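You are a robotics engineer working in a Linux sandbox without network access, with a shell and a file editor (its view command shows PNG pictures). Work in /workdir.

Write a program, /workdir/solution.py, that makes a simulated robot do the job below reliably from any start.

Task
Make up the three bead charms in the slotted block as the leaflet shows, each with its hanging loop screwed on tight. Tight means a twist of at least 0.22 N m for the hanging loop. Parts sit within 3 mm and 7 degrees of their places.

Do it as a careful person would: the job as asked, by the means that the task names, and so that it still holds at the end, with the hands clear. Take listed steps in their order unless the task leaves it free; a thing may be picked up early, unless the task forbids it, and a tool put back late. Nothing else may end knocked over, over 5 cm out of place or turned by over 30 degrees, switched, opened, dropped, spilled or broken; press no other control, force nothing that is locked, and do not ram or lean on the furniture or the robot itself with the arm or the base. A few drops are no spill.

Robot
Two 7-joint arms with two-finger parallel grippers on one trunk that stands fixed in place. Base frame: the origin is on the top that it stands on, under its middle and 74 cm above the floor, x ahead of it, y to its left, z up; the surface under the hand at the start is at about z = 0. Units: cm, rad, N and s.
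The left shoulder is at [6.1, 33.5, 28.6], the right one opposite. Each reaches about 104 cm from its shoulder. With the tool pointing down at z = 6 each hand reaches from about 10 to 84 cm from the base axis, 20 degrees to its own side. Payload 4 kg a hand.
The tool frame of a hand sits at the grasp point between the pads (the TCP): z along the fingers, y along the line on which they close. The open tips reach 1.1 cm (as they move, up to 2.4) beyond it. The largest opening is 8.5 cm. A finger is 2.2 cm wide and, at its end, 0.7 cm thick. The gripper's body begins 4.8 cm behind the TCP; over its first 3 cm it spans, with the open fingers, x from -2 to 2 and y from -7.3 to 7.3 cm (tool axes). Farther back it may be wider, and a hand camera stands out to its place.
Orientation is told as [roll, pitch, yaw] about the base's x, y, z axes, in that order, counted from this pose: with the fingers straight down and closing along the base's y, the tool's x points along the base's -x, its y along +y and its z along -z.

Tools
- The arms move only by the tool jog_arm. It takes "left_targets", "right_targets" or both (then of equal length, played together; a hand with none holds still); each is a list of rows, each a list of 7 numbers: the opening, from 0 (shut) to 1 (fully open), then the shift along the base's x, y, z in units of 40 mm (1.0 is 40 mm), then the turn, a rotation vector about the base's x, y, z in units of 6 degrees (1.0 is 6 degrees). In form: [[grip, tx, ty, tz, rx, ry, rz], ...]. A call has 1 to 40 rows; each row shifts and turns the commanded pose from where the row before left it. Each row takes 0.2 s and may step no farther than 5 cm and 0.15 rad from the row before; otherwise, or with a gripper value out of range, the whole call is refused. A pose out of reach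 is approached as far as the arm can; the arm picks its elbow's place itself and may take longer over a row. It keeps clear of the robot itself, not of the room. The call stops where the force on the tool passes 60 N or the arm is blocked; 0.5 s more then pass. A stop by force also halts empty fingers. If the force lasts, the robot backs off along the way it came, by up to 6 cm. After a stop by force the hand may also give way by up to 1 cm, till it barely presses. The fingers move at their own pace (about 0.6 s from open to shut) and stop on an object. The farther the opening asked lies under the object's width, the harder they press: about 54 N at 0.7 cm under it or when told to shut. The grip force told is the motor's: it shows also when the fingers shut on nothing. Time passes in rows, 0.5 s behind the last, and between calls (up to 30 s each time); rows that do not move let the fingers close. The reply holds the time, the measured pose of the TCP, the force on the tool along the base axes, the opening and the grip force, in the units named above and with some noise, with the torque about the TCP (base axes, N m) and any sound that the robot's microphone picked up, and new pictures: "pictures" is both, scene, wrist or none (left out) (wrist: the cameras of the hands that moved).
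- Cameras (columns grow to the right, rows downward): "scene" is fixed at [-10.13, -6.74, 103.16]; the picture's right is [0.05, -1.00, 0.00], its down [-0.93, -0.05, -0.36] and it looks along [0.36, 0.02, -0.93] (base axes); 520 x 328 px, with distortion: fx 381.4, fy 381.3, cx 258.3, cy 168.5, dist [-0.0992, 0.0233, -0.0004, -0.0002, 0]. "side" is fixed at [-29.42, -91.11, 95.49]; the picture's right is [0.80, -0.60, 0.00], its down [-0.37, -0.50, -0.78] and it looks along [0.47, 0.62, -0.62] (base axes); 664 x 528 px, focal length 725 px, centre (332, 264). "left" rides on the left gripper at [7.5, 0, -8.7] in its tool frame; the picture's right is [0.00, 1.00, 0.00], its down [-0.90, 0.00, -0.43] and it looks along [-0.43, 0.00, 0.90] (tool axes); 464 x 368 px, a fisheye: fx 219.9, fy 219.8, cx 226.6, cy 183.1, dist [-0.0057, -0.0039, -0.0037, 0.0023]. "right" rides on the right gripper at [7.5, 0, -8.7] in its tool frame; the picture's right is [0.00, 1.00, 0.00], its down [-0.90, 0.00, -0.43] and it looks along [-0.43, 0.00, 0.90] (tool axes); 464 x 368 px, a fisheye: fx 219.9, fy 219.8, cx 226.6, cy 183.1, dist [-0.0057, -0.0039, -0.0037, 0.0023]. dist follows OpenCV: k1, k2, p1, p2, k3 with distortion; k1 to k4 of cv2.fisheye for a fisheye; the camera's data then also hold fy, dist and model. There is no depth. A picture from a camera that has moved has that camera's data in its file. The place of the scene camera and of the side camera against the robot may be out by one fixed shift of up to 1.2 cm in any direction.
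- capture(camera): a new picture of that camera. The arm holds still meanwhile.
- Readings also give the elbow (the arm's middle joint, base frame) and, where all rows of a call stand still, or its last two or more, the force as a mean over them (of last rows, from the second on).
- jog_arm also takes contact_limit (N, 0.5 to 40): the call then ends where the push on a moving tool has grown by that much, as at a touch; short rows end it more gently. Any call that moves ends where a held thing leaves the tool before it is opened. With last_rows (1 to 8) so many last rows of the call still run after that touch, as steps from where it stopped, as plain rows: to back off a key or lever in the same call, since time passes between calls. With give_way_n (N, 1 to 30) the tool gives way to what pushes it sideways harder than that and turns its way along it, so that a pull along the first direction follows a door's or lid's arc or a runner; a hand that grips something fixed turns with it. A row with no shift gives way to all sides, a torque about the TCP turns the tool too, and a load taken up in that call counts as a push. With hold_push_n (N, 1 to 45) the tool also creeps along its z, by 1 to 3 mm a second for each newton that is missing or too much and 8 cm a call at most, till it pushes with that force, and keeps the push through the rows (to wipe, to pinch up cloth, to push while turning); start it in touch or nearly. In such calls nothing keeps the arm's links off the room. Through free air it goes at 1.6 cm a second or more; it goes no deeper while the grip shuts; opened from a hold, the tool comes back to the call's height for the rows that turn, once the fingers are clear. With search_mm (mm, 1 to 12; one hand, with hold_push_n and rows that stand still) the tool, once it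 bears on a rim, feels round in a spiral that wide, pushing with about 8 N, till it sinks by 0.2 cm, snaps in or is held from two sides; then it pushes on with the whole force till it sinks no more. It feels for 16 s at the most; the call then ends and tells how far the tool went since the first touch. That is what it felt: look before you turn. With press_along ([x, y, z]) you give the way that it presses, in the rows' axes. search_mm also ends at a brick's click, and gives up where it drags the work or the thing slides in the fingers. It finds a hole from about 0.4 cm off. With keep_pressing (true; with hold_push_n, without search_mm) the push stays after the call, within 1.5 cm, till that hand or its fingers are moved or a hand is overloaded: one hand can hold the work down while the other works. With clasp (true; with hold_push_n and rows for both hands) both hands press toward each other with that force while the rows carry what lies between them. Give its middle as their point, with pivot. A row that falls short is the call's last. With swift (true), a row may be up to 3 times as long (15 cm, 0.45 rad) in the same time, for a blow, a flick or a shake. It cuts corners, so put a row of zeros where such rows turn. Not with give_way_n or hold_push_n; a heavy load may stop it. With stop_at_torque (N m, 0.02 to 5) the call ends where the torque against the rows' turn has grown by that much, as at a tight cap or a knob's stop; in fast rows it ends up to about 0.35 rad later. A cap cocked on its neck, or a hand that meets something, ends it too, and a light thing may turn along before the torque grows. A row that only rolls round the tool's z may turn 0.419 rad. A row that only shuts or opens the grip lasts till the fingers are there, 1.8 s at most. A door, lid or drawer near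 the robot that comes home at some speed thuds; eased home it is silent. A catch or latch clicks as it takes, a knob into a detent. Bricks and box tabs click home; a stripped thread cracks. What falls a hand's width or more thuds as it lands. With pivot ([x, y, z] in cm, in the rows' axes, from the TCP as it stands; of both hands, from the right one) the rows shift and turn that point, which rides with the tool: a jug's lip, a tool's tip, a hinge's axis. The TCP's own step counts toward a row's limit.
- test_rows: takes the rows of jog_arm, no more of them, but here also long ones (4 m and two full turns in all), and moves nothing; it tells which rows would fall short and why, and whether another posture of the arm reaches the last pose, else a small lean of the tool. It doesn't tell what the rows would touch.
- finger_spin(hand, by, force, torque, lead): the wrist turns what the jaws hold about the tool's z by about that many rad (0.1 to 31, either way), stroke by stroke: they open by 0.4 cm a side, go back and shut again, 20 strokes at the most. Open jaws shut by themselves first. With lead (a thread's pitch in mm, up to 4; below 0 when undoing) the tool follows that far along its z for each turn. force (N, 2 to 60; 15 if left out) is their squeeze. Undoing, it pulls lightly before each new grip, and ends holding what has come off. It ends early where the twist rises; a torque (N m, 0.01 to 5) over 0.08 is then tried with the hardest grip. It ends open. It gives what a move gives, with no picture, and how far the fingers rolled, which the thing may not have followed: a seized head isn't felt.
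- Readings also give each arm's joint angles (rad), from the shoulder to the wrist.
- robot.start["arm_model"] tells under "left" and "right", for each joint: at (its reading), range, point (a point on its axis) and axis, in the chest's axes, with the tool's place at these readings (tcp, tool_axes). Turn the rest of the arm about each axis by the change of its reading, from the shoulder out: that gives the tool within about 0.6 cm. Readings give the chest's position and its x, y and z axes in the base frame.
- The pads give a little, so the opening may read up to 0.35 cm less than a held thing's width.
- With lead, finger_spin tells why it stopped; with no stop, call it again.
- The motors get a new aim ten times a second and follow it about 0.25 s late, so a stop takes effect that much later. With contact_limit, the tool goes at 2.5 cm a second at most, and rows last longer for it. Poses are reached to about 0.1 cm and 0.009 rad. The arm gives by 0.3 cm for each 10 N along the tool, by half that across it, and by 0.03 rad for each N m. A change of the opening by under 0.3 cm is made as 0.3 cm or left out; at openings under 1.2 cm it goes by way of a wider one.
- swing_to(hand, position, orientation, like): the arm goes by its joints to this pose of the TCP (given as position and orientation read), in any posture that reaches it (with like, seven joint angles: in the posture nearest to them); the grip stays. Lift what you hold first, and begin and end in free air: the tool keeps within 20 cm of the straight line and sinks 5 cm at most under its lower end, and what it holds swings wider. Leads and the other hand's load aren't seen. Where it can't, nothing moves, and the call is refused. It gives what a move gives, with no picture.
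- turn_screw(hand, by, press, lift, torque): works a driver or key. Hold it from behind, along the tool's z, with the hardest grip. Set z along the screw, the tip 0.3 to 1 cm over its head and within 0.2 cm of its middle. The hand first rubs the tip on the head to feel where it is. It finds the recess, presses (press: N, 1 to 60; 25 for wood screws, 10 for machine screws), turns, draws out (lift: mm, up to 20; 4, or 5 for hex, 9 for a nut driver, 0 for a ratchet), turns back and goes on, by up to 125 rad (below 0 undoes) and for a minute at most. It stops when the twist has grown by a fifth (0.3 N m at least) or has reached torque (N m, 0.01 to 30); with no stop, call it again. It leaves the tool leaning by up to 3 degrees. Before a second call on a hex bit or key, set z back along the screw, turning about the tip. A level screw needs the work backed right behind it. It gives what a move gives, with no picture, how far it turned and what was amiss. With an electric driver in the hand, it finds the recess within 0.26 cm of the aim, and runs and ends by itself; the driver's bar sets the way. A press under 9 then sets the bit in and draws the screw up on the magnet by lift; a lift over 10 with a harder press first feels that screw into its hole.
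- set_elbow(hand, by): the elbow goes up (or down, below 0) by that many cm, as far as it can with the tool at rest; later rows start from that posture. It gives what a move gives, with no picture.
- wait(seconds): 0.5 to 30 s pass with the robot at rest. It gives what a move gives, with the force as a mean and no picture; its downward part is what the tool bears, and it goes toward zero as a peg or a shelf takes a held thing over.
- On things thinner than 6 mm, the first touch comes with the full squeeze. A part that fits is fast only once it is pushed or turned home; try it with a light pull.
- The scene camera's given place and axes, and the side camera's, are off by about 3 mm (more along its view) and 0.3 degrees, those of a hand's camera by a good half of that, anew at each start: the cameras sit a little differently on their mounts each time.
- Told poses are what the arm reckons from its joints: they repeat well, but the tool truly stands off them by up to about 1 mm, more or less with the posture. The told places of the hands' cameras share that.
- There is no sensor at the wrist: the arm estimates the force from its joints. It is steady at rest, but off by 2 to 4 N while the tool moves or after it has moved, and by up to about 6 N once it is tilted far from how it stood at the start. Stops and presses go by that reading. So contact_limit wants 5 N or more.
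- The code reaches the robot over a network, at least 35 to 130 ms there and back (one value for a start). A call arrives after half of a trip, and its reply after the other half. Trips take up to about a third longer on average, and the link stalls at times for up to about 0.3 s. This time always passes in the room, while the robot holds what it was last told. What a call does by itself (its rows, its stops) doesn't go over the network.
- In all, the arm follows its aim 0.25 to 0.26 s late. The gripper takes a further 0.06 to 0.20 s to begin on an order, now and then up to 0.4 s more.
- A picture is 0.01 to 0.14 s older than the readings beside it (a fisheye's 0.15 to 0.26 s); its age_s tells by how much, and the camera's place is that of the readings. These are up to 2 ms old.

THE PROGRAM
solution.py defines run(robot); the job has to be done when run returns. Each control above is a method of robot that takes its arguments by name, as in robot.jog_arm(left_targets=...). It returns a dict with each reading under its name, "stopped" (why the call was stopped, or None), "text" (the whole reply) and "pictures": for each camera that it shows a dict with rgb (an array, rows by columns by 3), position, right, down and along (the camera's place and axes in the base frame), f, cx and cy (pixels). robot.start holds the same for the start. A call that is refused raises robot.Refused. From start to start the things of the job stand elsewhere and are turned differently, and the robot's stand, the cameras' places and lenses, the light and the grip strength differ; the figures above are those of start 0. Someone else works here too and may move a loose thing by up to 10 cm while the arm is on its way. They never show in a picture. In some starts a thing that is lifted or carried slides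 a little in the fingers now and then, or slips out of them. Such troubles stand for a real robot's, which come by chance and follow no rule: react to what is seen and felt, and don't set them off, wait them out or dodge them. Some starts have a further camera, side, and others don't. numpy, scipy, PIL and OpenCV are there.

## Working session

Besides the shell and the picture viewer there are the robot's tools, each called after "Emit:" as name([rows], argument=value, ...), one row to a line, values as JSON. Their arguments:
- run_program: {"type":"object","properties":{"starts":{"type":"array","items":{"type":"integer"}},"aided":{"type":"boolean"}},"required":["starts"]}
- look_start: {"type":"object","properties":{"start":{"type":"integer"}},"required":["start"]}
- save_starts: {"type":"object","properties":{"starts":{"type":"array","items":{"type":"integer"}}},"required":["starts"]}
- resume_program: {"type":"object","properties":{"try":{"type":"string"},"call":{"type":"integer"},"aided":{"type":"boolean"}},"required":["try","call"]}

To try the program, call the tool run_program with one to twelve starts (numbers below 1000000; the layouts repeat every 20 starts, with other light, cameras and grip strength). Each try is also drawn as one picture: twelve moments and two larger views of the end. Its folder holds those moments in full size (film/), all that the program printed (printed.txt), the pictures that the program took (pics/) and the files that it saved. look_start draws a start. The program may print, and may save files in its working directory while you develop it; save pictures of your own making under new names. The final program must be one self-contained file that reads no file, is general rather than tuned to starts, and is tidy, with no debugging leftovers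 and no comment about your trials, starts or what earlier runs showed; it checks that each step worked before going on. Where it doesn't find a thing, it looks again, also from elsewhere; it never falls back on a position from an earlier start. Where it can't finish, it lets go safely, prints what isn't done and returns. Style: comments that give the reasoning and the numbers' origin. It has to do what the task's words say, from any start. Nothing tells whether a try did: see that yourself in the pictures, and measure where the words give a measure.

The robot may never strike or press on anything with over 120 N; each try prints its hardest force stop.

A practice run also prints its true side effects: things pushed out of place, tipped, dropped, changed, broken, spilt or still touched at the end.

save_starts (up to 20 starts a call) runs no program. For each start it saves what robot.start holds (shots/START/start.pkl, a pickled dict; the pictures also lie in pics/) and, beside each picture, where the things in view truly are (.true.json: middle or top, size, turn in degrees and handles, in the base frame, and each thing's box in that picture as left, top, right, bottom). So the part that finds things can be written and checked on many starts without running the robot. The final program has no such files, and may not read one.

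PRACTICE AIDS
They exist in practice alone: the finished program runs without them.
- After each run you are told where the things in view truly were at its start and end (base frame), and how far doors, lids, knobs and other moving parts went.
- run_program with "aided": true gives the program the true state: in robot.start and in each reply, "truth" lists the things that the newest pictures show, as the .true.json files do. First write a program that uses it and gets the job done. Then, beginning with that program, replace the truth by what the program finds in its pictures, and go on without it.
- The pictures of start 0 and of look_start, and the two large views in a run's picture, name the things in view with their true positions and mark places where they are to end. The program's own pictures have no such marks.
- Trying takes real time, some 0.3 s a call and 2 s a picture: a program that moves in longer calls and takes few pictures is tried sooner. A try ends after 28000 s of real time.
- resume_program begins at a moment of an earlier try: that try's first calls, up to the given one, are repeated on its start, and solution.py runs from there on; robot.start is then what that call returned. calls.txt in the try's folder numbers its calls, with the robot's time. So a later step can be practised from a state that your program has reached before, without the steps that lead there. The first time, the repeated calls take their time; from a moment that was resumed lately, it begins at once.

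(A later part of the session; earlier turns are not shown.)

View /workdir/v/a.png

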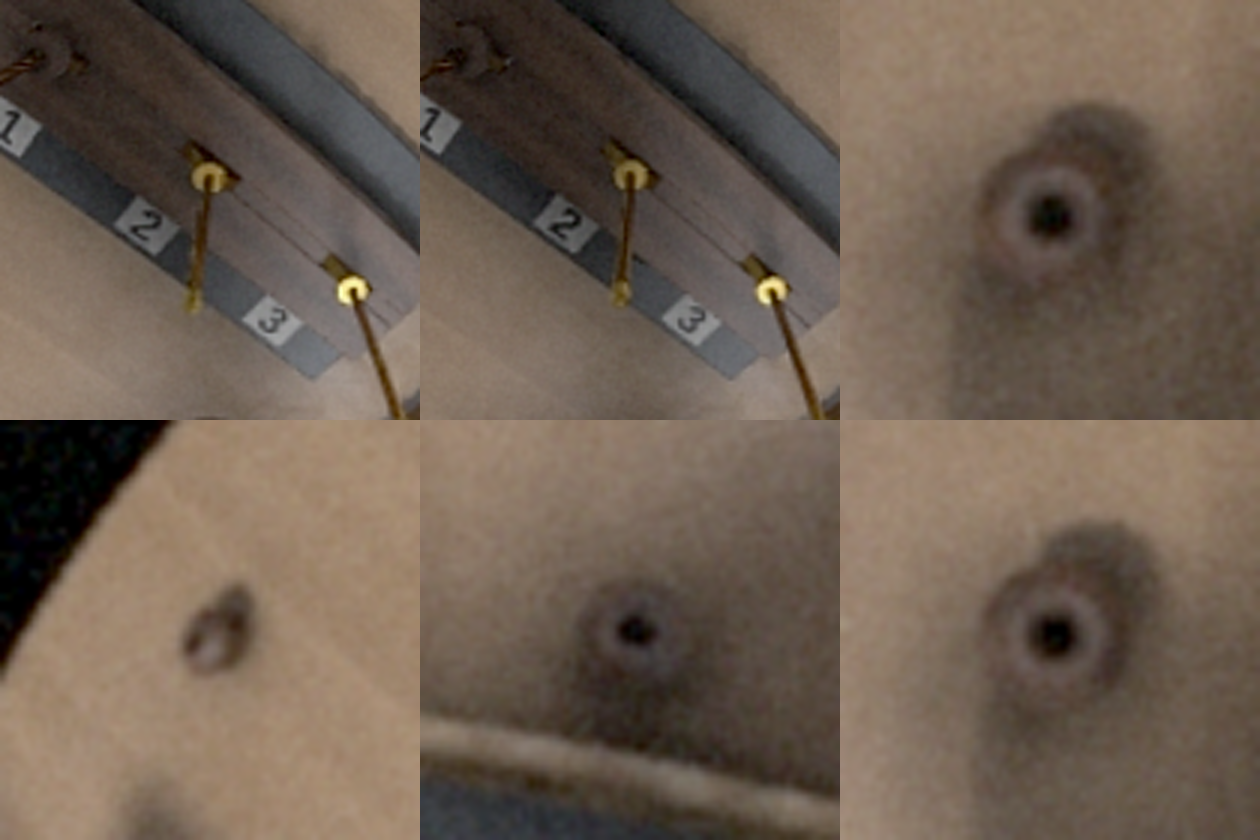

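```bash
cd /workdir && wc -l src/*.py && cat src/00_head.py src/10_view.py src/20_block.py src/30_brass.py
```

```text
  148 src/00_head.py
  131 src/10_view.py
   74 src/20_block.py
  157 src/30_brass.py
   89 src/40_beads.py
  150 src/50_arm.py
  161 src/60_bench.py
  283 src/65_fetch.py
  218 src/70_job.py
  105 src/90_dev.py
 1516 total
"""Makes up three bead charms in the slotted block and screws their hanging loops on.

Lengths are in cm and angles in degrees unless a name says otherwise. Everything is found
with the two hand cameras. The left hand does the bars and the loops, the right hand the beads.
"""
import contextlib
import itertools
from collections import namedtuple
from functools import partial

import cv2
import numpy as np
from scipy.optimize import least_squares
from scipy.spatial.transform import Rotation

X, Y, Z = np.eye(3)

# ---------------------------------------------------------------- the kit, as measured

# The block's frame lies on the table under the middle slot, with x away from the labels.
SLOT_Y = (6.5, 0.0, -6.5)           # slots 1, 2 and 3
SLOT_SIZE, BLOCK_TOP, SLOT_FLOOR = (0.55, 2.3), 2.6, 0.8
LABEL_SIZE, LABEL_X, LABEL_Z = (1.6, 2.0), -3.8, 0.87
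TRAY_FLOOR = 0.5
LOOSE_TOP = 3.6                     # finger tips at this height pass over the block and all loose parts

# A bar's frame lies in the end of its paddle, with z along the rod and y across the paddle.
BAR_LENGTH, COLLAR_TOP, ROD_RADIUS = 11.0, 3.0, 0.175
RAIL_Z = 2.2                        # height of a bar's axis on the tray's rails
ROD_TIP = SLOT_FLOOR + BAR_LENGTH

# A bead's frame lies in its middle and a loop's in the middle of its barrel, with z along the hole.
Part = namedtuple('Part', 'width height hole')
BIG, DARK, SPACER, LOOP = Part(2.7, 2.5, 0.7), Part(1.6, 1.4, 0.55), Part(2.2, 0.9, 0.55), Part(1.4, 1.2, 0.35)
# For each big bead: its range of hues, the saturation that sets it off from the bluish mat or the
# orange wood, and the least share of its outline that has this colour (the rest is flecks and eyelet).
COLOURS = {'orange': (10, 35, 0.66, 0.35), 'yellow': (39, 65, 0.58, 0.45), 'teal': (150, 198, 0.30, 0.13),
           'blue': (203, 245, 0.33, 0.11), 'purple': (255, 305, 0.28, 0.16), 'pink': (315, 358, 0.24, 0.20)}
PARTS = {'dark': DARK, 'spacer': SPACER, 'loop': LOOP, **{colour: BIG for colour in COLOURS}}
RING_MIDDLE, RING_THICKNESS = 1.25, 0.4
THREAD_TURN, THREAD_LEAD = 6 * 360, 0.05    # from where a loop takes on the rod to where it is home; cm a turn
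TIGHT = 0.22                        # N m

# The leaflet's steps 2 to 7, each for slots 1, 2 and 3.
STEPS = (('bar', 'bar', 'bar'), ('dark', 'dark', 'dark'), ('pink', 'yellow', 'teal'),
         ('spacer', 'spacer', 'spacer'), ('blue', 'purple', 'orange'), ('loop', 'loop', 'loop'))


class Setback(Exception):
    """A try that did not work; the step can be begun again."""


class Slipped(Setback):
    """What the hand held has left it."""


class Trouble(Exception):
    """A step that cannot be done."""


# ---------------------------------------------------------------- geometry

Pose = namedtuple('Pose', 'at axes')    # a place, and the frame's axes as columns


def turn(axis, degrees):
    return Rotation.from_rotvec(np.radians(degrees) * np.asarray(axis, float)).as_matrix()


def tool_axes(yaw, pitch=0.0, roll=0.0):
    """With a pitch below 0 the fingers point away from the camera's side."""
    return turn(Z, yaw) @ turn(Y, pitch) @ turn(X, roll) @ np.diag([-1.0, 1.0, -1.0])


def tool_angles(axes):
    return Rotation.from_matrix(axes @ np.diag([-1.0, 1.0, -1.0])).as_euler('ZYX', degrees=True)


def chain(outer, inner):
    return Pose(outer.at + outer.axes @ inner.at, outer.axes @ inner.axes)


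def inverse(pose):
    return Pose(-pose.axes.T @ pose.at, pose.axes.T)


def shifted(pose, by):
    return Pose(pose.at + by, pose.axes)


def at_height(pose, z):
    """The pose, raised to z if it is lower."""
    return shifted(pose, Z * max(0.0, z - pose.at[2]))


def level(x, y, z, yaw=0.0):
    return Pose(np.array([x, y, z], float), turn(Z, yaw))


def pointing(at, axis):
    """A pose with its z along an axis and its y level."""
    return Pose(np.asarray(at, float), turn(Z, heading(axis)) @ turn(Y, angle_between(Z, axis)))


def between(a, b, share):
    rotation = Rotation.from_matrix(b.axes @ a.axes.T).as_rotvec()
    return Pose(a.at + share * (b.at - a.at), Rotation.from_rotvec(share * rotation).as_matrix() @ a.axes)


def degrees_apart(a, b):
    return np.degrees(Rotation.from_matrix(a.axes @ b.axes.T).magnitude())


def points_of(pose, points):
    return pose.at + np.asarray(points, float) @ pose.axes.T


def heading(vector):
    return np.degrees(np.arctan2(vector[1], vector[0]))


def wrap(degrees, period=360.0):
    return (degrees + period / 2) % period - period / 2


def angle_between(a, b):
    return np.degrees(np.arctan2(np.linalg.norm(np.cross(a, b)), np.dot(a, b)))


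def apart(a, b):
    """The level distance between two places."""
    return np.hypot(a[0] - b[0], a[1] - b[1])


def box(xs, ys, zs):
    return np.array([(x, y, z) for x in xs for y in ys for z in zs], float)


def drum(radius, low, high, sides=12):
    turns = np.linspace(0, 2 * np.pi, sides, endpoint=False)
    return np.array([(radius * np.cos(t), radius * np.sin(t), z) for t in turns for z in (low, high)])


def finger_reach(opening):
    """How far the finger tips stand out beyond the TCP: 2.4 when shut, 1.1 when fully open."""
    return 2.4 - 1.3 * (opening / 8.5) ** 2.4


# ---------------------------------------------------------------- pictures

def gripper_shape(opening):
    """The gripper as its own camera sees it. A shape is a list of convex pieces, each given by its corners."""
    half, tip = opening / 2, finger_reach(opening)
    body = np.vstack([box((-2, 2.2), (-3.2, 3.2), (-4.6,)), box((-3.5, 3.5), (-3.8, 3.8), (-7.5,))])
    pad = box((-1.15, 1.15), (half - 0.05, half + 0.75), (tip - 4.2, tip))
    finger = box((-0.9, 0.9), (half + 0.5, half + 1.5), (tip - 4.2, tip - 1.6))
    links = np.vstack([box((-1.6, 1.6), (half, half + 2.4), (tip - 4.2,)), box((-1.6, 1.6), (1.0, 7.3), (-7.0,)),
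                       box((-1.6, 1.6), (5.0 + half / 2,), (-4.9,))])
    return [body] + [piece * (1, side, 1) for piece in (pad, finger, links) for side in (-1, 1)]


class View:
    """A hand camera's picture, with the hand's pose and the camera's mount on the hand."""

    def __init__(self, picture, hand, opening, mount, white):
        self.raw = picture['rgb']
        self.rgb = self.raw.astype(np.float32) * np.float32(white)
        self.focal = np.array([picture['f'], picture['fy']])
        self.centre = np.array([picture['cx'], picture['cy']])
        self.dist = picture['dist']
        self.hand, self.camera = hand, chain(hand, mount)
        # 1 where the picture shows the table; 0 outside the lens's circle and on what hides it.
        rows, columns = np.indices(self.raw.shape[:2])
        self.clear = np.float32((np.hypot(columns - self.centre[0], rows - self.centre[1]) < 224) & (rows < 330))
        self.hide(gripper_shape(opening), hand)

    def project(self, points, camera=None):
        camera = camera or self.camera
        local = (np.asarray(points, float) - camera.at) @ camera.axes
        radius = np.maximum(np.hypot(local[..., 0], local[..., 1]), 1e-9)
        angle = np.arctan2(radius, local[..., 2])
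        bent = angle * np.polyval([*self.dist[::-1], 1.0], np.minimum(angle, 1.2) ** 2)
        return local[..., :2] * (bent / radius)[..., None] * self.focal + self.centre

    def hide(self, shape, pose):
        for piece in shape:
            outline = cv2.convexHull(self.project(points_of(pose, piece)).astype(np.float32))
            cv2.fillConvexPoly(self.clear, np.round(outline).astype(np.int32), 0)

    def sample(self, image, points):
        pixels = self.project(points).astype(np.float32)
        return cv2.remap(image, pixels[..., 0], pixels[..., 1], cv2.INTER_LINEAR)

    def grey(self):
        return self.rgb.mean(2)

    def colours(self):
        """The log of red, green and blue, with shadows counting for less than changes of colour."""
        shade = np.log(self.rgb + 12)
        return shade - 0.7 * shade.mean(2, keepdims=True)

    def brass(self):
        """How much each pixel looks like brass: about 1 on it, 0.35 on wood and 0 on grey."""
        _, green, blue = cv2.split(cv2.GaussianBlur(self.rgb, (0, 0), 0.6))
        glint = self.raw[..., :2].min(2) > 235      # burnt out, so without a colour of its own
        return np.where(glint, 1.0, 1.7 * (green - blue) / (green + blue + 12)).astype(np.float32)


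def sheet(pose, half_x, half_y, per_cm):
    """A grid of points on the x-y plane of a pose, to see a picture as from straight above it."""
    xs, ys = (np.arange(-round(half * per_cm), round(half * per_cm) + 1) / per_cm for half in (half_x, half_y))
    return pose.at + xs[:, None, None] * pose.axes[:, 0] + ys[None, :, None] * pose.axes[:, 1]


def edge_kernel(outside, band):
    """Inside less outside along an outline; `outside` is each cell's signed distance from it."""
    return balanced(-outside * np.exp(-0.5 * (outside / band) ** 2))


def balanced(kernel):
    return np.where(kernel > 0, kernel / kernel.clip(0).sum(), kernel / (-kernel).clip(0).sum()).astype(np.float32)


def from_rectangle(size):
    return lambda cells: np.max(np.abs(cells[..., :2]) - np.array(size) / 2, axis=-1)


def from_circle(width):
    return lambda cells: np.hypot(cells[..., 0], cells[..., 1]) - width / 2


def centre_on(view, image, guess, outline, half, play, band=0.08):
    """Shifts an outline in the plane of `guess` to where the image is brightest inside it against
    outside. Returns that place and the contrast there, which is 0 if the place is not in sight."""
    per_cm, half = 25, np.asarray(half) + 3 * band
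    kernel = edge_kernel(outline(sheet(level(0, 0, 0), *half, per_cm)), band)
    cells = sheet(guess, *(half + play), per_cm)
    score = cv2.matchTemplate(view.sample(image, cells), kernel, cv2.TM_CCORR)
    hidden = cv2.matchTemplate(1 - view.sample(view.clear, cells), np.abs(kernel), cv2.TM_CCORR)
    i, j = np.unravel_index(np.where(hidden < 0.02, score, -np.inf).argmax(), score.shape)
    if not (0 < i < score.shape[0] - 1 and 0 < j < score.shape[1] - 1):
        return guess.at, 0.0
    shift = np.array([i + vertex(*score[i - 1:i + 2, j]), j + vertex(*score[i, j - 1:j + 2])])
    shift = (shift - (np.array(score.shape) - 1) / 2) / per_cm
    return guess.at + guess.axes[:, :2] @ shift, float(score[i, j])


def vertex(before, at, after):
    """Where the parabola through three even samples has its top, from the middle one."""
    return float(np.clip(0.5 * (before - after) / min(before - 2 * at + after, -1e-9), -0.5, 0.5))


def peaks(score, least, spacing):
    """The cells of a map's separate tops, the highest first."""
    score, found = score.copy(), []
    while score.max() > least and len(found) < 40:
        i, j = np.unravel_index(score.argmax(), score.shape)
        found.append((i, j))
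        cv2.circle(score, (int(j), int(i)), int(spacing), float(least), -1)
    return found


def unevenness(view, cells):
    """How far the ground at these points is from being all of one colour: over 0.15 if something lies there."""
    pixels = view.sample(cv2.GaussianBlur(view.colours(), (0, 0), 1.0), cells).reshape(-1, 3)
    return float(np.percentile(np.linalg.norm(pixels - np.median(pixels, axis=0), axis=1), 96))


def change(before, after, place, half, shift=0.0):
    """How much the colours about a place differ between two views, with the place shifted in the second."""
    cells = sheet(level(*place), half, half, 15)
    return np.abs(after.sample(after.colours(), cells + shift) - before.sample(before.colours(), cells)).mean()


def has_risen(before, after, place):
    """Whether what was at a place has gone up with the hand between two views, rather than stayed."""
    return change(before, after, place, 1.3, after.hand.at - before.hand.at) < change(before, after, place, 1.3)


# ---------------------------------------------------------------- finding the block

# What is measured on the block: its three white labels and its three dark slots.
MARKS = ([((LABEL_X, y, LABEL_Z), LABEL_SIZE, 1) for y in SLOT_Y]
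         + [((0.0, y, BLOCK_TOP), SLOT_SIZE, -1) for y in SLOT_Y])


def spot_block(view):
    """Rough poses for the block in a wide view, the likeliest first: where each of its marks
    stands out against what lies beside it."""
    per_cm, found = 6, []
    shade = np.log(view.grey() + 10)

    def moved(values, x, y):
        return np.roll(values, (-round(x * per_cm), -round(y * per_cm)), (0, 1))

    for yaw in range(-40, 41, 3):
        cells, scores = sheet(level(*view.hand.at[:2], 0, yaw), 26, 36, per_cm), []
        for x, z, sign, size, around in ((LABEL_X, LABEL_Z, 1, (9, 7), ((0, 2.2), (0, -2.2))),
                                         (0, BLOCK_TOP, -1, (9, 3), ((0, 2.2), (0, -2.2), (0.8, 0), (-0.8, 0)))):
            patch = cv2.blur(view.sample(sign * shade, cells + z * Z), size)
            seen = cv2.erode(view.sample(view.clear, cells + z * Z), np.ones((27, 27))) > 0.99
            contrast = seen * (patch - np.max([moved(patch, *offset) for offset in around], axis=0))
            scores += [moved(contrast, x, y) for y in SLOT_Y]
        score = np.min(scores, axis=0)
        i, j = np.unravel_index(score.argmax(), score.shape)
        found.append((score[i, j], level(*cells[i, j], yaw)))
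    poses = []
    for score, pose in sorted(found, key=lambda item: -item[0]):
        if score > 0.1 and all(apart(pose.at, other.at) > 4 for other in poses):
            poses.append(pose)
    return poses


def measure_marks(view, block, play):
    """The picture places of those marks that are in sight, by their number in MARKS."""
    grey, pixels = view.grey(), {}
    for number, (place, size, sign) in enumerate(MARKS):
        guess = Pose(points_of(block, place), block.axes)
        at, contrast = centre_on(view, sign * grey, guess, from_rectangle(size), np.array(size) / 2, play)
        if contrast > 0.12 * view.sample(grey, sheet(guess, 1.2, 1.4, 5)).mean():
            pixels[number] = view.project(at)
    return pixels


def white_of(view, block):
    """Gains for red, green and blue that make the labels' paper neutral."""
    paper = np.vstack([view.sample(view.raw.astype(np.float32), sheet(chain(block, level(*place)), 0.6, 0.8, 10))
                       .reshape(-1, 3) for place, _, sign in MARKS if sign > 0])
    colour = paper[paper.sum(1) > np.median(paper.sum(1))].mean(0)
    return colour.mean() / colour


def adjust(sightings, block, mount, mount_known):
    """Fits the block's pose, and unless it is known the camera's mount, to the marks measured in
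    several views. Views at different yaws tell the two apart. Returns both and the misfit in pixels."""
    marks = np.array([place for place, _, _ in MARKS])
    # A camera sits within about 0.17 cm and 0.003 rad of its told place; the arm's height is good to 0.06 cm.
    spread = np.array([5, 5, 0.06, 20] + [0.17] * 3 + [0.003] * 3) * np.where(np.arange(10) > 3, not mount_known, 1)

    def unpack(values):
        step = values * spread
        return (Pose(block.at * (1, 1, 0) + step[:3], turn(Z, step[3]) @ block.axes),
                Pose(mount.at + step[4:7], Rotation.from_rotvec(step[7:]).as_matrix() @ mount.axes))

    def misses(values):
        pose, camera = unpack(values)
        return np.concatenate([view.project(points_of(pose, marks[number]), chain(view.hand, camera)) - pixel
                               for view, pixels in sightings for number, pixel in pixels.items()])

    values = least_squares(lambda v: np.r_[misses(v) / 0.5, v], np.zeros(10), loss='soft_l1', f_scale=2).x
    return (*unpack(values), 1.5 * np.median(np.abs(misses(values))))


# ---------------------------------------------------------------- finding the brass parts

def rod_shape(low, high):
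    """In short lengths, as the fisheye bends straight lines."""
    cuts = np.linspace(low, high, int(np.ceil((high - low) / 2)) + 1)
    return [drum(ROD_RADIUS, a, b) for a, b in zip(cuts, cuts[1:])]


def ring_shape(radius=0.62, wire=0.08):
    def section(t):
        return [((radius + wire * np.cos(u)) * np.cos(t), wire * np.sin(u),
                 RING_MIDDLE + (radius + wire * np.cos(u)) * np.sin(t)) for u in np.arange(6) * np.pi / 3]
    turns = np.linspace(0, 2 * np.pi, 13)
    return [np.array(section(a) + section(b)) for a, b in zip(turns, turns[1:])]


PADDLE_SHAPE = [np.array([(x, side * y, z) for x in (-0.22, 0.22) for side in (-1, 1)
                          for y, z in ((0.7, 0), (1.1, 0.4), (1.1, 1.85), (0.45, 2.8))]),
                drum(0.45, 2.8, COLLAR_TOP)]
BAR_SHAPE = PADDLE_SHAPE + rod_shape(COLLAR_TOP, BAR_LENGTH)
LOOP_SHAPE = [drum(0.65, -0.6, 0.55, 16)] + ring_shape()        # the ring lies in the x-z plane


class Window:
    """The part of a view around a brass part, to compare with the part's outline at a trial pose."""
    FINE = 4        # outlines are drawn this many times finer than the picture

    def __init__(self, view, shape, pose, margin):
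        self.view = view
        pixels = view.project(points_of(pose, np.vstack(shape)))
        limit = np.array(view.clear.shape[::-1])
        self.low = np.clip(pixels.min(0) - margin, 0, limit - 2).astype(int)
        self.high = np.clip(pixels.max(0) + margin, self.low + 2, limit).astype(int)
        part = np.s_[self.low[1]:self.high[1], self.low[0]:self.high[0]]
        self.brass, self.clear = view.brass()[part], view.clear[part]

    def draw(self, shape, pose):
        size = self.high - self.low
        canvas = np.zeros((size[1] * self.FINE, size[0] * self.FINE), np.uint8)
        pixels = self.view.project(points_of(pose, np.vstack(shape))) - self.low
        corners = np.round(((pixels + 0.5) * self.FINE - 0.5) * 16).astype(np.int32)
        for piece in np.split(corners, np.cumsum([len(piece) for piece in shape])[:-1]):
            cv2.fillConvexPoly(canvas, cv2.convexHull(piece), 255, cv2.LINE_8, 4)
        return cv2.resize(canvas, tuple(int(n) for n in size), interpolation=cv2.INTER_AREA) / np.float32(255)

    def expect(self, shape, pose, blur):
        """Takes the brass's level from inside the outline and the ground's from around it."""
        inside = self.draw(shape, pose)
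        around = self.clear * (cv2.GaussianBlur(inside, (0, 0), blur) < 0.06)
        self.ground = (cv2.GaussianBlur(np.minimum(self.brass, 0.55) * around, (0, 0), 2 + blur)
                       / (cv2.GaussianBlur(around, (0, 0), 2 + blur) + 1e-6))
        body = self.brass[(inside > 0.9) & (self.clear > 0)]
        self.level = max(0.65, np.median(body)) if body.size else 1.0
        self.seen = cv2.GaussianBlur(np.minimum(self.brass, 1.1 * self.level) * self.clear, (0, 0), blur - 0.9)
        self.blur = blur

    def model(self, shape, pose):
        cover = cv2.GaussianBlur(self.draw(shape, pose), (0, 0), 0.9)
        return cover, (self.ground + cover * (self.level - self.ground)) * self.clear

    def misses(self, shape, pose):
        return (cv2.GaussianBlur(self.model(shape, pose)[1], (0, 0), self.blur - 0.9) - self.seen).ravel()

    def tally(self, shape, pose):
        """The misfit near the outline, and what it would be with no part there."""
        cover, model = self.model(shape, pose)
        near = cv2.dilate(cover, np.ones((7, 7))) > 0.3
        return np.array([((image - self.seen)[near] ** 2).sum() for image in (model, self.ground * self.clear)])


def nudged(pose, middle, step):
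    """The pose after a shift (cm) and a turn (degrees) about its own axes through `middle`."""
    axes = pose.axes @ Rotation.from_rotvec(np.radians(step[3:])).as_matrix()
    return Pose(points_of(pose, middle + step[:3]) - axes @ middle, axes)


def fit_shape(views, shape, pose, middle, spread):
    """Moves a shape till its outline matches the brass in the views, from blurred to sharp.
    `spread` is how far it may be off along and about its own axes (0: not at all).
    Returns the pose and how much of the brass there the shape explains (about 0.9 if it is right)."""
    middle, spread = np.array(middle, float), np.array(spread, float)
    free, step = np.flatnonzero(spread), np.zeros(6)
    probes = np.diag([0.04] * 3 + [np.degrees(0.04 / np.abs(np.vstack(shape) - middle).max())] * 2 + [3.0])
    windows = [Window(view, shape, pose, 24) for view in views]

    def misses(trial):
        # Neighbouring pixels err together, hence the low weight against `spread`.
        placed = nudged(pose, middle, trial)
        return np.concatenate([window.misses(shape, placed) for window in windows] + [0.5 * trial[free] / spread[free]])

    for blur in (3.0, 1.8, 1.2):
        for _ in range(4):
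            for window in windows:
                window.expect(shape, nudged(pose, middle, step), blur)
            slopes = np.array([(misses(step + probes[k]) - misses(step - probes[k])) / 2 for k in free])
            change = np.linalg.solve(slopes @ slopes.T, -slopes @ misses(step))
            step[free] += np.clip(change, -8, 8) * probes[free, free]
            if np.abs(change).max() < 0.1 * blur:
                break
    pose = nudged(pose, middle, step)
    left, whole = sum(window.tally(shape, pose) for window in windows)
    return pose, 1 - left / max(whole, 1e-6)


def spot_brass(view, middle, half):
    """Rough poses of the lying bars, and of other small brass things, within `half` of a place."""
    per_cm = 8
    cells = sheet(level(*middle[:2], 1.5), half + 9, half + 9, per_cm)
    brass = view.sample(view.brass() * view.clear, cells)
    radius = np.linalg.norm(sheet(level(0, 0, 0), 2.4, 2.4, per_cm), axis=-1)
    core, rim = (np.float32(mask / mask.sum()) for mask in (radius < 0.6, (radius > 1.8) & (radius < 2.4)))
    blobs = cv2.filter2D(brass, -1, core) - cv2.filter2D(brass, -1, rim)
    turns = np.radians(np.arange(0, 360, 1.5))
    along = np.stack([np.cos(turns), np.sin(turns)], -1)[:, None]
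    across = along[..., ::-1] * (-1, 1)
    bars, others = [], []
    for i, j in peaks(blobs * (np.abs(cells - middle)[..., :2].max(2) < half), 0.35, 2.2 * per_cm):
        def strip(side):
            spots = np.float32((i, j) + per_cm * (along * np.arange(2.2, 9, 0.2)[:, None] + across * side))
            return cv2.remap(brass, spots[..., 1], spots[..., 0], cv2.INTER_LINEAR)

        # A bar shows as a thin ridge of brass that runs away from its paddle.
        sides = np.arange(-0.45, 0.46, 0.15)
        ridges = np.array([np.percentile(strip(s) - np.maximum(strip(s - 0.6), strip(s + 0.6)), 35, axis=1)
                           for s in sides])
        side, way = np.unravel_index(ridges.argmax(), ridges.shape)
        if ridges.max() > 0.13:
            end = cells[i, j] + np.r_[sides[side] * across[way, 0] - 1.3 * along[way, 0], 0]
            bars.append(pointing(end, np.r_[along[way, 0], 0]))
        else:
            others.append(level(*cells[i, j]))
    return bars, others


def fit_bar(views, guess):
    """A lying bar's pose from two views, whether it is on the rails, on the table or askew."""
    starts = [on_sight_line(views[0], guess, z) for z in (0.5, RAIL_Z)]
    return max((fit_shape(views, BAR_SHAPE, start, (0, 0, 4), (1, 0.5, 0.7, 5, 8, 0)) for start in starts),
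               key=lambda fit: fit[1])


def on_sight_line(view, pose, z):
    """The pose at height z that the view shows in the same place."""
    sight = pose.at - view.camera.at
    return shifted(pose, sight * (z - pose.at[2]) / sight[2])


def fit_loop(views, guess):
    """A loop's pose from two views. Neither its ring's direction nor whether it stands is known."""
    at = on_sight_line(views[0], guess, 1.0).at
    standing = [fit_shape(views, LOOP_SHAPE, level(*at, yaw), (0, 0, 0.4), (0.5, 0.5, 0.4, 0, 0, 40))
                for yaw in (0, 45, 90, 135)]
    lying = [fit_shape(views, LOOP_SHAPE, pointing(at, turn(Z, yaw) @ X), (0, 0, 0.4), (0.4, 0.5, 0.5, 30, 10, 60))
             for yaw in range(0, 360, 45)]
    return max(standing + lying, key=lambda fit: fit[1])
```

```bash
cd /workdir && cat src/40_beads.py src/50_arm.py src/60_bench.py
```

```text
# ---------------------------------------------------------------- finding the beads

Sighting = namedtuple('Sighting', 'at name strength')


def sectors(grid, count):
    """Masks that cut a grid about its middle like a cake."""
    number = np.floor(np.arctan2(grid[..., 1], grid[..., 0]) / (2 * np.pi) * count) % count
    return [number == k for k in range(count)]


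def spot_beads(view, middle, half):
    """The beads that lie within `half` of a place, wherever their holes point."""
    per_cm = 8
    cells = sheet(level(*middle[:2], 1.3), half + 2, half + 2, per_cm)
    rgb, seen = view.sample(view.rgb, cells), view.sample(view.clear, cells)
    grid = sheet(level(0, 0, 0), 2.4, 2.4, per_cm)
    radius = np.linalg.norm(grid, axis=-1)

    def mean(image, mask):
        return cv2.filter2D(image, -1, np.float32(mask / mask.sum()))

    def tops(score, least, name):
        in_sight = mean(seen, radius < PARTS[name].width / 2 + 0.3) > 0.95
        return [Sighting(cells[i, j], name, float(score[i, j] / least)) for i, j in
                peaks(score * in_sight, least, 1.5 * per_cm) if np.abs(cells[i, j] - middle)[:2].max() <= half]

    def stands_out(image, bead):
        """By how much a disc exceeds its surroundings on nearly every side; an edge does so on half at most."""
        edge = bead.width / 2
        inner, outer = (radius > 0.45 * edge) & (radius < 0.9 * edge), (radius > edge + 0.1) & (radius < edge + 0.6)
        steps = [mean(image, inner & sector) - mean(image, outer & sector) for sector in sectors(grid, 10)]
        return np.sort(steps, axis=0)[1:4].mean(0)

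    # The big beads are told by their colour.
    hue, saturation, value = cv2.split(cv2.cvtColor(cv2.GaussianBlur(rgb, (0, 0), 0.6), cv2.COLOR_RGB2HSV))
    saturation *= value / (value + 4)       # the hue of black is noise
    big = []
    for name, (low, high, rich, least) in COLOURS.items():
        match = np.clip(np.minimum(hue - low, high - hue) / 6 + 0.5, 0, 1) * np.clip((saturation - rich) / 0.1 + 0.5, 0, 1)
        big += tops(mean(match, radius < 1.4) - mean(match, (radius > 1.8) & (radius < 2.4)), least, name)

    # A spacer is white on any ground. A dark bead is redder than the mat or darker than the table,
    # and a redder brown than wood or brass.
    red, green, blue = cv2.split(np.log(rgb + 12))
    tint, yellow = mean(red - blue, radius < 0.7), mean(green - blue, radius < 0.7)
    brown = (tint > 0.08) & (tint < 0.8) & (yellow < 0.58 * tint)
    small = tops(stands_out(blue, SPACER) * (np.abs(tint) < 0.25), 0.16, 'spacer')
    small += tops(np.maximum(stands_out(red - blue, DARK), 0.6 * stands_out(-red, DARK)) * brown, 0.15, 'dark')

    beads = []
    for group in (big, small):
        for sighting in sorted(group, key=lambda s: -s.strength):
            if all(apart(sighting.at, other.at) > 0.42 * (PARTS[sighting.name].width + PARTS[other.name].width)
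                   for other in beads):
                beads.append(sighting)
    return beads


def find_outline(view, guess, bead, play=0.7):
    """The middle of a bead's round outline in the plane of `guess`, and the contrast along its faintest
    stretch but one. The root makes every side count, so that a hard shadow does not draw it away."""
    per_cm, half = 20, bead.width / 2 + 0.3
    grid = sheet(level(0, 0, 0), half, half, per_cm)
    kernel = edge_kernel(from_circle(bead.width)(grid), 0.08)
    channels = cv2.split(view.sample(view.colours(), sheet(guess, half + play, half + play, per_cm)))
    edges = np.array([np.linalg.norm([cv2.matchTemplate(channel, balanced(kernel * sector), cv2.TM_CCORR)
                                      for channel in channels], axis=0) for sector in sectors(grid, 12)])
    i, j = np.unravel_index(np.sqrt(edges).sum(0).argmax(), edges.shape[1:])
    shift = (np.array([i, j]) - (edges.shape[1] - 1) / 2) / per_cm
    return guess.at + guess.axes[:, :2] @ shift, np.sort(edges[:, i, j])[1]


def find_hole(view, top, bead, play):
    """The middle of a bead's hole in the plane of `top`, and how much darker than its rim it is (0 to 1)."""
    shade = np.log(view.rgb[..., :2].mean(2) + 10)
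    at, contrast = centre_on(view, -shade, top, from_circle(bead.hole), [bead.hole / 2] * 2, play, band=0.1)
    return at, 1 - np.exp(-contrast)


def find_axis(view, middle, bead):
    """The direction of a bead's hole, if its mouth is turned to the camera, and the mouth's contrast."""
    sight = (view.camera.at - middle) / np.linalg.norm(view.camera.at - middle)
    face = pointing(middle + 0.45 * bead.height * sight, sight)
    hole, contrast = find_hole(view, face, bead, 0.36 * bead.width)
    aside = (hole - face.at) / (bead.height / 2)
    return aside + sight * np.sqrt(max(0.0, 1 - aside @ aside)), contrast


# ---------------------------------------------------------------- the arms

def hand_boxes(opening):
    """The hand as boxes in the tool's frame: fingers, inner and outer links, camera, body, wrist."""
    half = opening / 2
    return np.array([((-1.1, -half - 1.5, -2.0), (1.1, half + 1.5, finger_reach(opening))),
                     ((-2.0, -half - 3.3, -4.8), (2.0, half + 3.3, -2.0)),
                     ((-2.0, -7.3, -7.8), (2.0, 7.3, -4.2)),
                     ((2.0, -2.8, -12.0), (10.0, 2.8, -6.8)),
                     ((-3.8, -3.8, -14.0), (3.8, 3.8, -7.8)),
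                     ((-4.7, -4.7, -35.0), (4.7, 4.7, -14.0))])


def tip_height(pose, opening):
    """The height of the finger tips' lowest corner."""
    return points_of(pose, box((-1.1, 1.1), (0,), (finger_reach(opening),)))[:, 2].min()


class Arm:
    """One arm with its hand and camera. The lengths are those of robot.start['arm_model']."""
    UPPER, FORE, HAND = 42.1, 31.4, 31.0
    SPAN = (25.6, 68.0)         # from the shoulder to the wrist, between a folded and a nearly straight elbow

    def __init__(self, robot, side):
        self.robot, self.side = robot, side
        self.sign = 1 if side == 'left' else -1
        self.shoulder = np.array([6.0, 33.0 * self.sign, 28.6])
        self.home = Pose(np.array([30.0, 46.0 * self.sign, 22.0]), tool_axes(180))
        self.held = None        # the pose in the hand of the part that it holds
        self.take(robot.start)
        self.asked = min(self.opening, 8.5)
        picture = robot.start['pictures'][side]
        axes = Rotation.from_matrix(np.array([picture[k] for k in ('right', 'down', 'along')]).T).as_matrix()
        self.mount = chain(inverse(self.pose), Pose(np.array(picture['position']), axes))
        self.white = np.ones(3)
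        self.block = None       # as this arm measures it: each arm errs in its own way

    def take(self, reply):
        """Takes in the readings of a reply."""
        roll, pitch, yaw = np.degrees(reply[self.side + '_orientation'])
        self.pose = Pose(np.array(reply[self.side + '_position']), tool_axes(yaw, pitch, roll))
        self.opening = reply[self.side + '_opening']
        self.twist = reply[self.side + '_ft_torque'][2]
        if self.held and self.opening < 0.18:       # half of the thinnest part
            self.held = None
            raise Slipped('it slipped out of the fingers')
        return reply

    def wrist(self, pose):
        return pose.at - self.HAND * pose.axes[:, 2] - self.shoulder

    def posture(self, pose):
        """The joint angles for a pose with the elbow straight up, where it is clear of the mast and the table."""
        wrist = self.wrist(pose)
        cosine = (wrist @ wrist - self.UPPER ** 2 - self.FORE ** 2) / (2 * self.UPPER * self.FORE)
        bend = np.arccos(np.clip(cosine, -1, 1))
        lean = angle_between(Z, wrist) - heading((self.UPPER + self.FORE * np.cos(bend), self.FORE * np.sin(bend)))
        forearm = turn(Z, heading(wrist)) @ turn(Y, lean + np.degrees(bend))
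        roll, droop, twist = Rotation.from_matrix(forearm.T @ pose.axes @ turn(Z, 180)).as_euler('ZYZ', degrees=True)
        if abs(roll) > 135:
            roll, droop, twist = wrap(roll + 180), -droop, wrap(twist + 180)
        return np.array([-self.sign * heading(wrist), lean, 0, np.degrees(bend), self.sign * roll, droop, self.sign * twist])

    def reaches(self, pose):
        return self.SPAN[0] <= np.linalg.norm(self.wrist(pose)) <= self.SPAN[1] and abs(self.posture(pose)[5]) < 110

    def easy_yaw(self, place):
        """The yaw at which an upright hand has its last joint in the middle: camera away from the shoulder."""
        return 180 + heading(place - self.shoulder)

    def rows_through(self, poses, step):
        """Rows along straight lines from here through the poses, of `step` cm and 8 degrees at most."""
        rows, last = [], self.pose
        for pose in poses:
            shift = pose.at - last.at
            rotation = Rotation.from_matrix(pose.axes @ last.axes.T).as_rotvec(degrees=True)
            count = int(max(1, np.ceil(np.linalg.norm(shift) / step), np.ceil(np.linalg.norm(rotation) / 8)))
            rows += [[*(shift / 4 / count), *(rotation / 6 / count)]] * count
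            last = pose
        return rows

    def send(self, rows, **options):
        """Plays rows of shifts and turns, up to a stop."""
        for first in range(0, len(rows), 40):
            targets = [[float(self.asked / 8.5), *map(float, row)] for row in rows[first:first + 40]]
            reply = self.take(self.robot.jog_arm(**{self.side + '_targets': targets}, pictures='none', **options))
            if reply['stopped'] or 'out of reach' in reply['text']:
                break

    def off(self, pose):
        """How far the hand is from a pose, with a degree counting as 0.1 cm."""
        return max(np.linalg.norm(pose.at - self.pose.at), degrees_apart(pose, self.pose) / 10)

    def go(self, *poses, step=3.0):
        """Moves through free air."""
        if len(poses) > 1 or self.off(poses[0]) > 0.3:
            self.send(self.rows_through(poses, step))
        if 0.6 < self.off(poses[-1]) < 3:
            self.send(self.rows_through(poses[-1:], 0.5), contact_limit=12)
        if self.off(poses[-1]) > 0.6:
            raise Setback(f'the {self.side} arm did not get to {poses[-1].at.round(1)}')

    def settle(self, pose):
        """Moves through free air, and takes out the 0.1 cm by which a move falls short."""
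        self.go(pose)
        for _ in range(3):
            if self.off(pose) > 0.03:
                self.send(self.rows_through([pose], 1.0))

    def feel(self, pose, limit=8.0, step=0.25):
        """Moves slowly to a pose. Returns False if something was met on the way."""
        for _ in range(2):      # the force is only estimated, so one stop may be a false one
            self.send(self.rows_through([pose], step), contact_limit=limit)
            if np.linalg.norm(pose.at - self.pose.at) < 0.15:
                return True
            limit *= 0.7
        return False

    def rise(self, by):
        self.send(self.rows_through([shifted(self.pose, by * Z)], 1.5))

    def roll(self, degrees, pace, sink=0.0, **options):
        """Turns about the upright, `pace` degrees in a row. Returns how far the hand went round."""
        count, before = int(np.ceil(abs(degrees) / pace)), tool_angles(self.pose.axes)[0]
        self.send([[0, 0, -sink / 4 / count, 0, 0, degrees / 6 / count]] * count, **options)
        return degrees / 2 + wrap(tool_angles(self.pose.axes)[0] - before - degrees / 2)

    def jaws(self, opening):
        """Opens or shuts the jaws, and returns the opening at which they stand."""
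        self.asked, self.held = opening, None
        self.send([[0] * 6])
        return self.opening

    def look(self):
        self.send([[0] * 6] * 2)        # a picture is up to 0.26 s old, so the hand has to have been at rest
        picture = self.robot.capture(camera=self.side)['pictures'][self.side]
        return View(picture, self.pose, self.opening, self.mount, self.white)

    def swing(self, pose):
        """Crosses free air by the joints, and arrives with the elbow up. Along straight lines the
        elbow would drift, and in time wind the shoulder up to its end."""
        like = np.radians(np.clip(self.posture(pose), -160, 160))
        try:
            self.take(self.robot.swing_to(hand=self.side, position=pose.at.tolist(), like=like.tolist(),
                                          orientation=np.radians(tool_angles(pose.axes)[::-1]).tolist()))
        except self.robot.Refused:
            pass        # nothing has moved, and the straight line is left
        self.go(pose)


# ---------------------------------------------------------------- getting about and looking

class Bench:
    """The two arms at the table: what stands in their way, how they get about, and the block."""

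    def __init__(self, robot):
        self.robot = robot
        self.left, self.right = Arm(robot, 'left'), Arm(robot, 'right')
        self.block = None
        self.charms = [[], [], []]      # the names of the parts in each slot, from the bar up

    def other(self, arm):
        return self.right if arm is self.left else self.left

    def seat(self, arm, slot):
        """The pose of a bar that stands in a slot."""
        return chain(arm.block, level(0, SLOT_Y[slot], SLOT_FLOOR))

    def stack_top(self, slot):
        return SLOT_FLOOR + COLLAR_TOP + sum(PARTS[name].height for name in self.charms[slot][1:5])

    def obstacles(self, arm, beside):
        """Balls (x, y, z, radius) round the robot's mast and bases, the resting arm and the charms."""
        balls = [(1.6 - 0.23 * z, 0, z, 6.5 if z < 15 else 4) for z in range(2, 60, 4)]
        balls += [(6, y, z, 5.5) for y in (-33, 33) for z in range(2, 30, 4)]
        balls += [(*self.other(arm).shoulder[:2], z, 9) for z in range(30, 60, 5)]
        balls += [(*self.other(arm).home.at[:2], z, 9) for z in range(28, 60, 6)]
        for slot, charm in enumerate(self.charms):
            if charm and slot != beside:
                (x, y, _), top = self.seat(arm, slot).at, self.stack_top(slot)
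                tip, thick = (ROD_TIP + 1.6, 0.8) if 'loop' in charm else (ROD_TIP, ROD_RADIUS)
                balls += [(x, y, z, BIG.width / 2 if z < top - 1 else thick) for z in np.arange(tip, 2, -0.7)]
        return np.array(balls)

    def clearance(self, arm, pose, opening, beside=None):
        """The hand's least distance from all that is known to be there, but the charm in slot `beside`."""
        boxes, balls = hand_boxes(opening), self.obstacles(arm, beside)
        local = points_of(inverse(pose), balls[:, :3])[:, None]
        outside = np.maximum(np.maximum(boxes[:, 0] - local, local - boxes[:, 1]), 0)
        corners = np.array([points_of(pose, box(*limits.T)) for limits in boxes])
        gaps = [(np.linalg.norm(outside, axis=-1) - balls[:, 3:]).min(),
                corners[1, :, 2].min() - 0.5, corners[2:, :, 2].min() - 2.2]      # the trays' floors and rails
        if self.block:
            # The leaflet leans back by 30 degrees from a foot 11 cm or more behind the block; the wall is 37 behind.
            x, y, z = (corners.reshape(-1, 3) - self.block.at).T
            gaps += [np.max([0.87 * (10 + 0.57 * z - x), y - 6, -46 - y, z - 30], axis=0).min(), 36 - x.max()]
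        return min(gaps)

    def effort(self, arm, pose, opening, beside=None):
        """How awkward a pose is, on the scale of degrees of tilt; infinite if it will not do."""
        twist = abs(arm.posture(pose)[6])
        gap = self.clearance(arm, pose, opening, beside) if twist < 150 and arm.reaches(pose) else 0
        return 0.08 * twist + 15 * max(0.0, 1.8 - gap) if gap > 0.3 else np.inf

    def travel(self, arm, pose):
        """Goes to a pose in free air: straight if it is near, or else over everything."""
        self.park(self.other(arm))
        top = max(arm.pose.at[2], pose.at[2], 7.0)
        start, end = at_height(arm.pose, top), at_height(pose, top)
        if (not arm.held and apart(start.at, end.at) < 15 and degrees_apart(start, end) < 60
                and all(self.effort(arm, between(start, end, share), arm.asked) < 25 for share in np.linspace(0, 1, 9))):
            arm.go(start, end, pose)
        else:
            self.cross(arm, pose)

    def cross(self, arm, pose):
        # A swing may sink on its way, so what hangs lowest starts 3.5 cm over a finished charm.
        height = 23.5 if arm.held and np.linalg.norm(arm.held.at) > 4 else 20.0
        arm.go(at_height(arm.pose, height))
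        arm.swing(at_height(pose, height))
        arm.go(pose)

    def park(self, arm):
        if arm.off(arm.home) > 2:
            self.cross(arm, arm.home)

    def view_from(self, arm, point, offset):
        """Looks at a point with the camera at `offset` from it, in the easiest pose that shows it
        well. The charms are masked out of the view. Returns None if there is no such pose."""
        eye, sight = point + offset, -offset / np.linalg.norm(offset)
        options = []
        for yaw in range(0, 360, 15):
            for pitch in range(-50, 51, 10):
                axes = tool_axes(yaw, pitch)
                pose = Pose(eye - axes @ arm.mount.at, axes)
                right, down, along = sight @ axes @ arm.mount.axes
                above, aside = np.degrees(np.arctan2(-down, along)), np.degrees(np.arcsin(right))
                # The point must be clear of the fingers and of the picture's edge.
                if 0 <= above <= 31 and abs(aside) < 25 and tip_height(pose, arm.asked) > LOOSE_TOP + 1.5 * bool(arm.held):
                    options.append((abs(pitch) + 0.5 * abs(aside) + 2 * self.effort(arm, pose, arm.asked), pose))
        pose = easiest(options)
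        if pose is None:
            return None
        self.travel(arm, pose)
        view = arm.look()
        for slot, charm in enumerate(self.charms):
            if charm:
                view.hide([drum(1.6, z, z + 3.7) for z in (1.8, 5.5, 9.2)], self.seat(arm, slot))
        return view

    def view_down(self, arm, point, height):
        """Looks straight down at a point, from higher up if the arm cannot get that near."""
        views = (self.view_from(arm, point * (1, 1, 0), Z * (height + extra)) for extra in (0, 2, 5, 9, 14))
        return next(filter(None, views), None)

    def view_aslant(self, arm, point, away):
        """A view that, with one from `away`, gives the depth: as near and as much across as can be."""
        bearing = heading(point - away) if apart(point, away) > 3 else arm.easy_yaw(point) - 180
        views = (self.view_from(arm, point, turn(Z, bearing + side) @ (0.6 * height, 0, height))
                 for height in (14, 18, 24) for side in (0, 60, -60, 120, -120, 180))
        return next(filter(None, views), None)

    def make_ready(self):
        """Both hands draw back from the leaflet and the wall, and apart, before they turn."""
        for arm in (self.right, self.left):
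            arm.go(Pose(np.array([35.0, arm.pose.at[1], 27.0]), arm.pose.axes))
        for arm in sorted((self.left, self.right), key=lambda arm: -arm.sign * arm.pose.at[1]):
            arm.go(Pose(np.array([35.0, 36.0 * arm.sign, 27.0]), arm.pose.axes))
            arm.swing(arm.home)
            arm.jaws(3.5)

    def find_block(self):
        for x, y, z in ((31, 2, 20), (29, -10, 18), (29, 14, 18), (31, 2, 16), (29, -22, 24), (29, 28, 24)):
            self.travel(self.left, Pose(np.array([x, y, z], float), tool_axes(180)))
            for guess in spot_block(self.left.look())[:2]:
                if self.calibrate(self.left, guess) and any(self.calibrate(self.right, self.left.block) for _ in range(2)):
                    self.block = self.left.block
                    return
        raise Trouble('the slotted block was not found')

    def calibrate(self, arm, block):
        """Measures the block from three sides, which also tells how the camera sits on the hand."""
        sightings = []
        for turned, pitch, z in ((0, -12, 15), (-120, 0, 8), (0, 0, 8), (120, 0, 8)):
            axes = tool_axes(arm.easy_yaw(block.at) + turned, pitch)
            pose = Pose(points_of(block, (-2, 0, z)) - 3.5 * axes[:, 0], axes)
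            pose = next(filter(arm.reaches, (shifted(pose, extra * Z) for extra in range(15))), None)
            if pose is None:
                return False
            (arm.go if sightings else partial(self.travel, arm))(pose)
            view = arm.look()
            pixels = measure_marks(view, block, 0.8 if sightings else 1.3)
            if not sightings:
                if len(pixels) < 4:
                    return False
                block = adjust([(view, pixels)], block, arm.mount, True)[0]
                arm.white = white_of(view, block)
            sightings.append((view, pixels))
        block, mount, misfit = adjust(sightings, block, arm.mount, False)
        if misfit > 1.2 or sum(len(pixels) for _, pixels in sightings) < 12:
            return False
        arm.block, arm.mount = block, mount
        return True


def easiest(options):
    """The choice with the least effort among (effort, choice) pairs, or None if none will do."""
    effort, choice = min(options, key=lambda option: option[0], default=(np.inf, None))
    return choice if effort < np.inf else None
```

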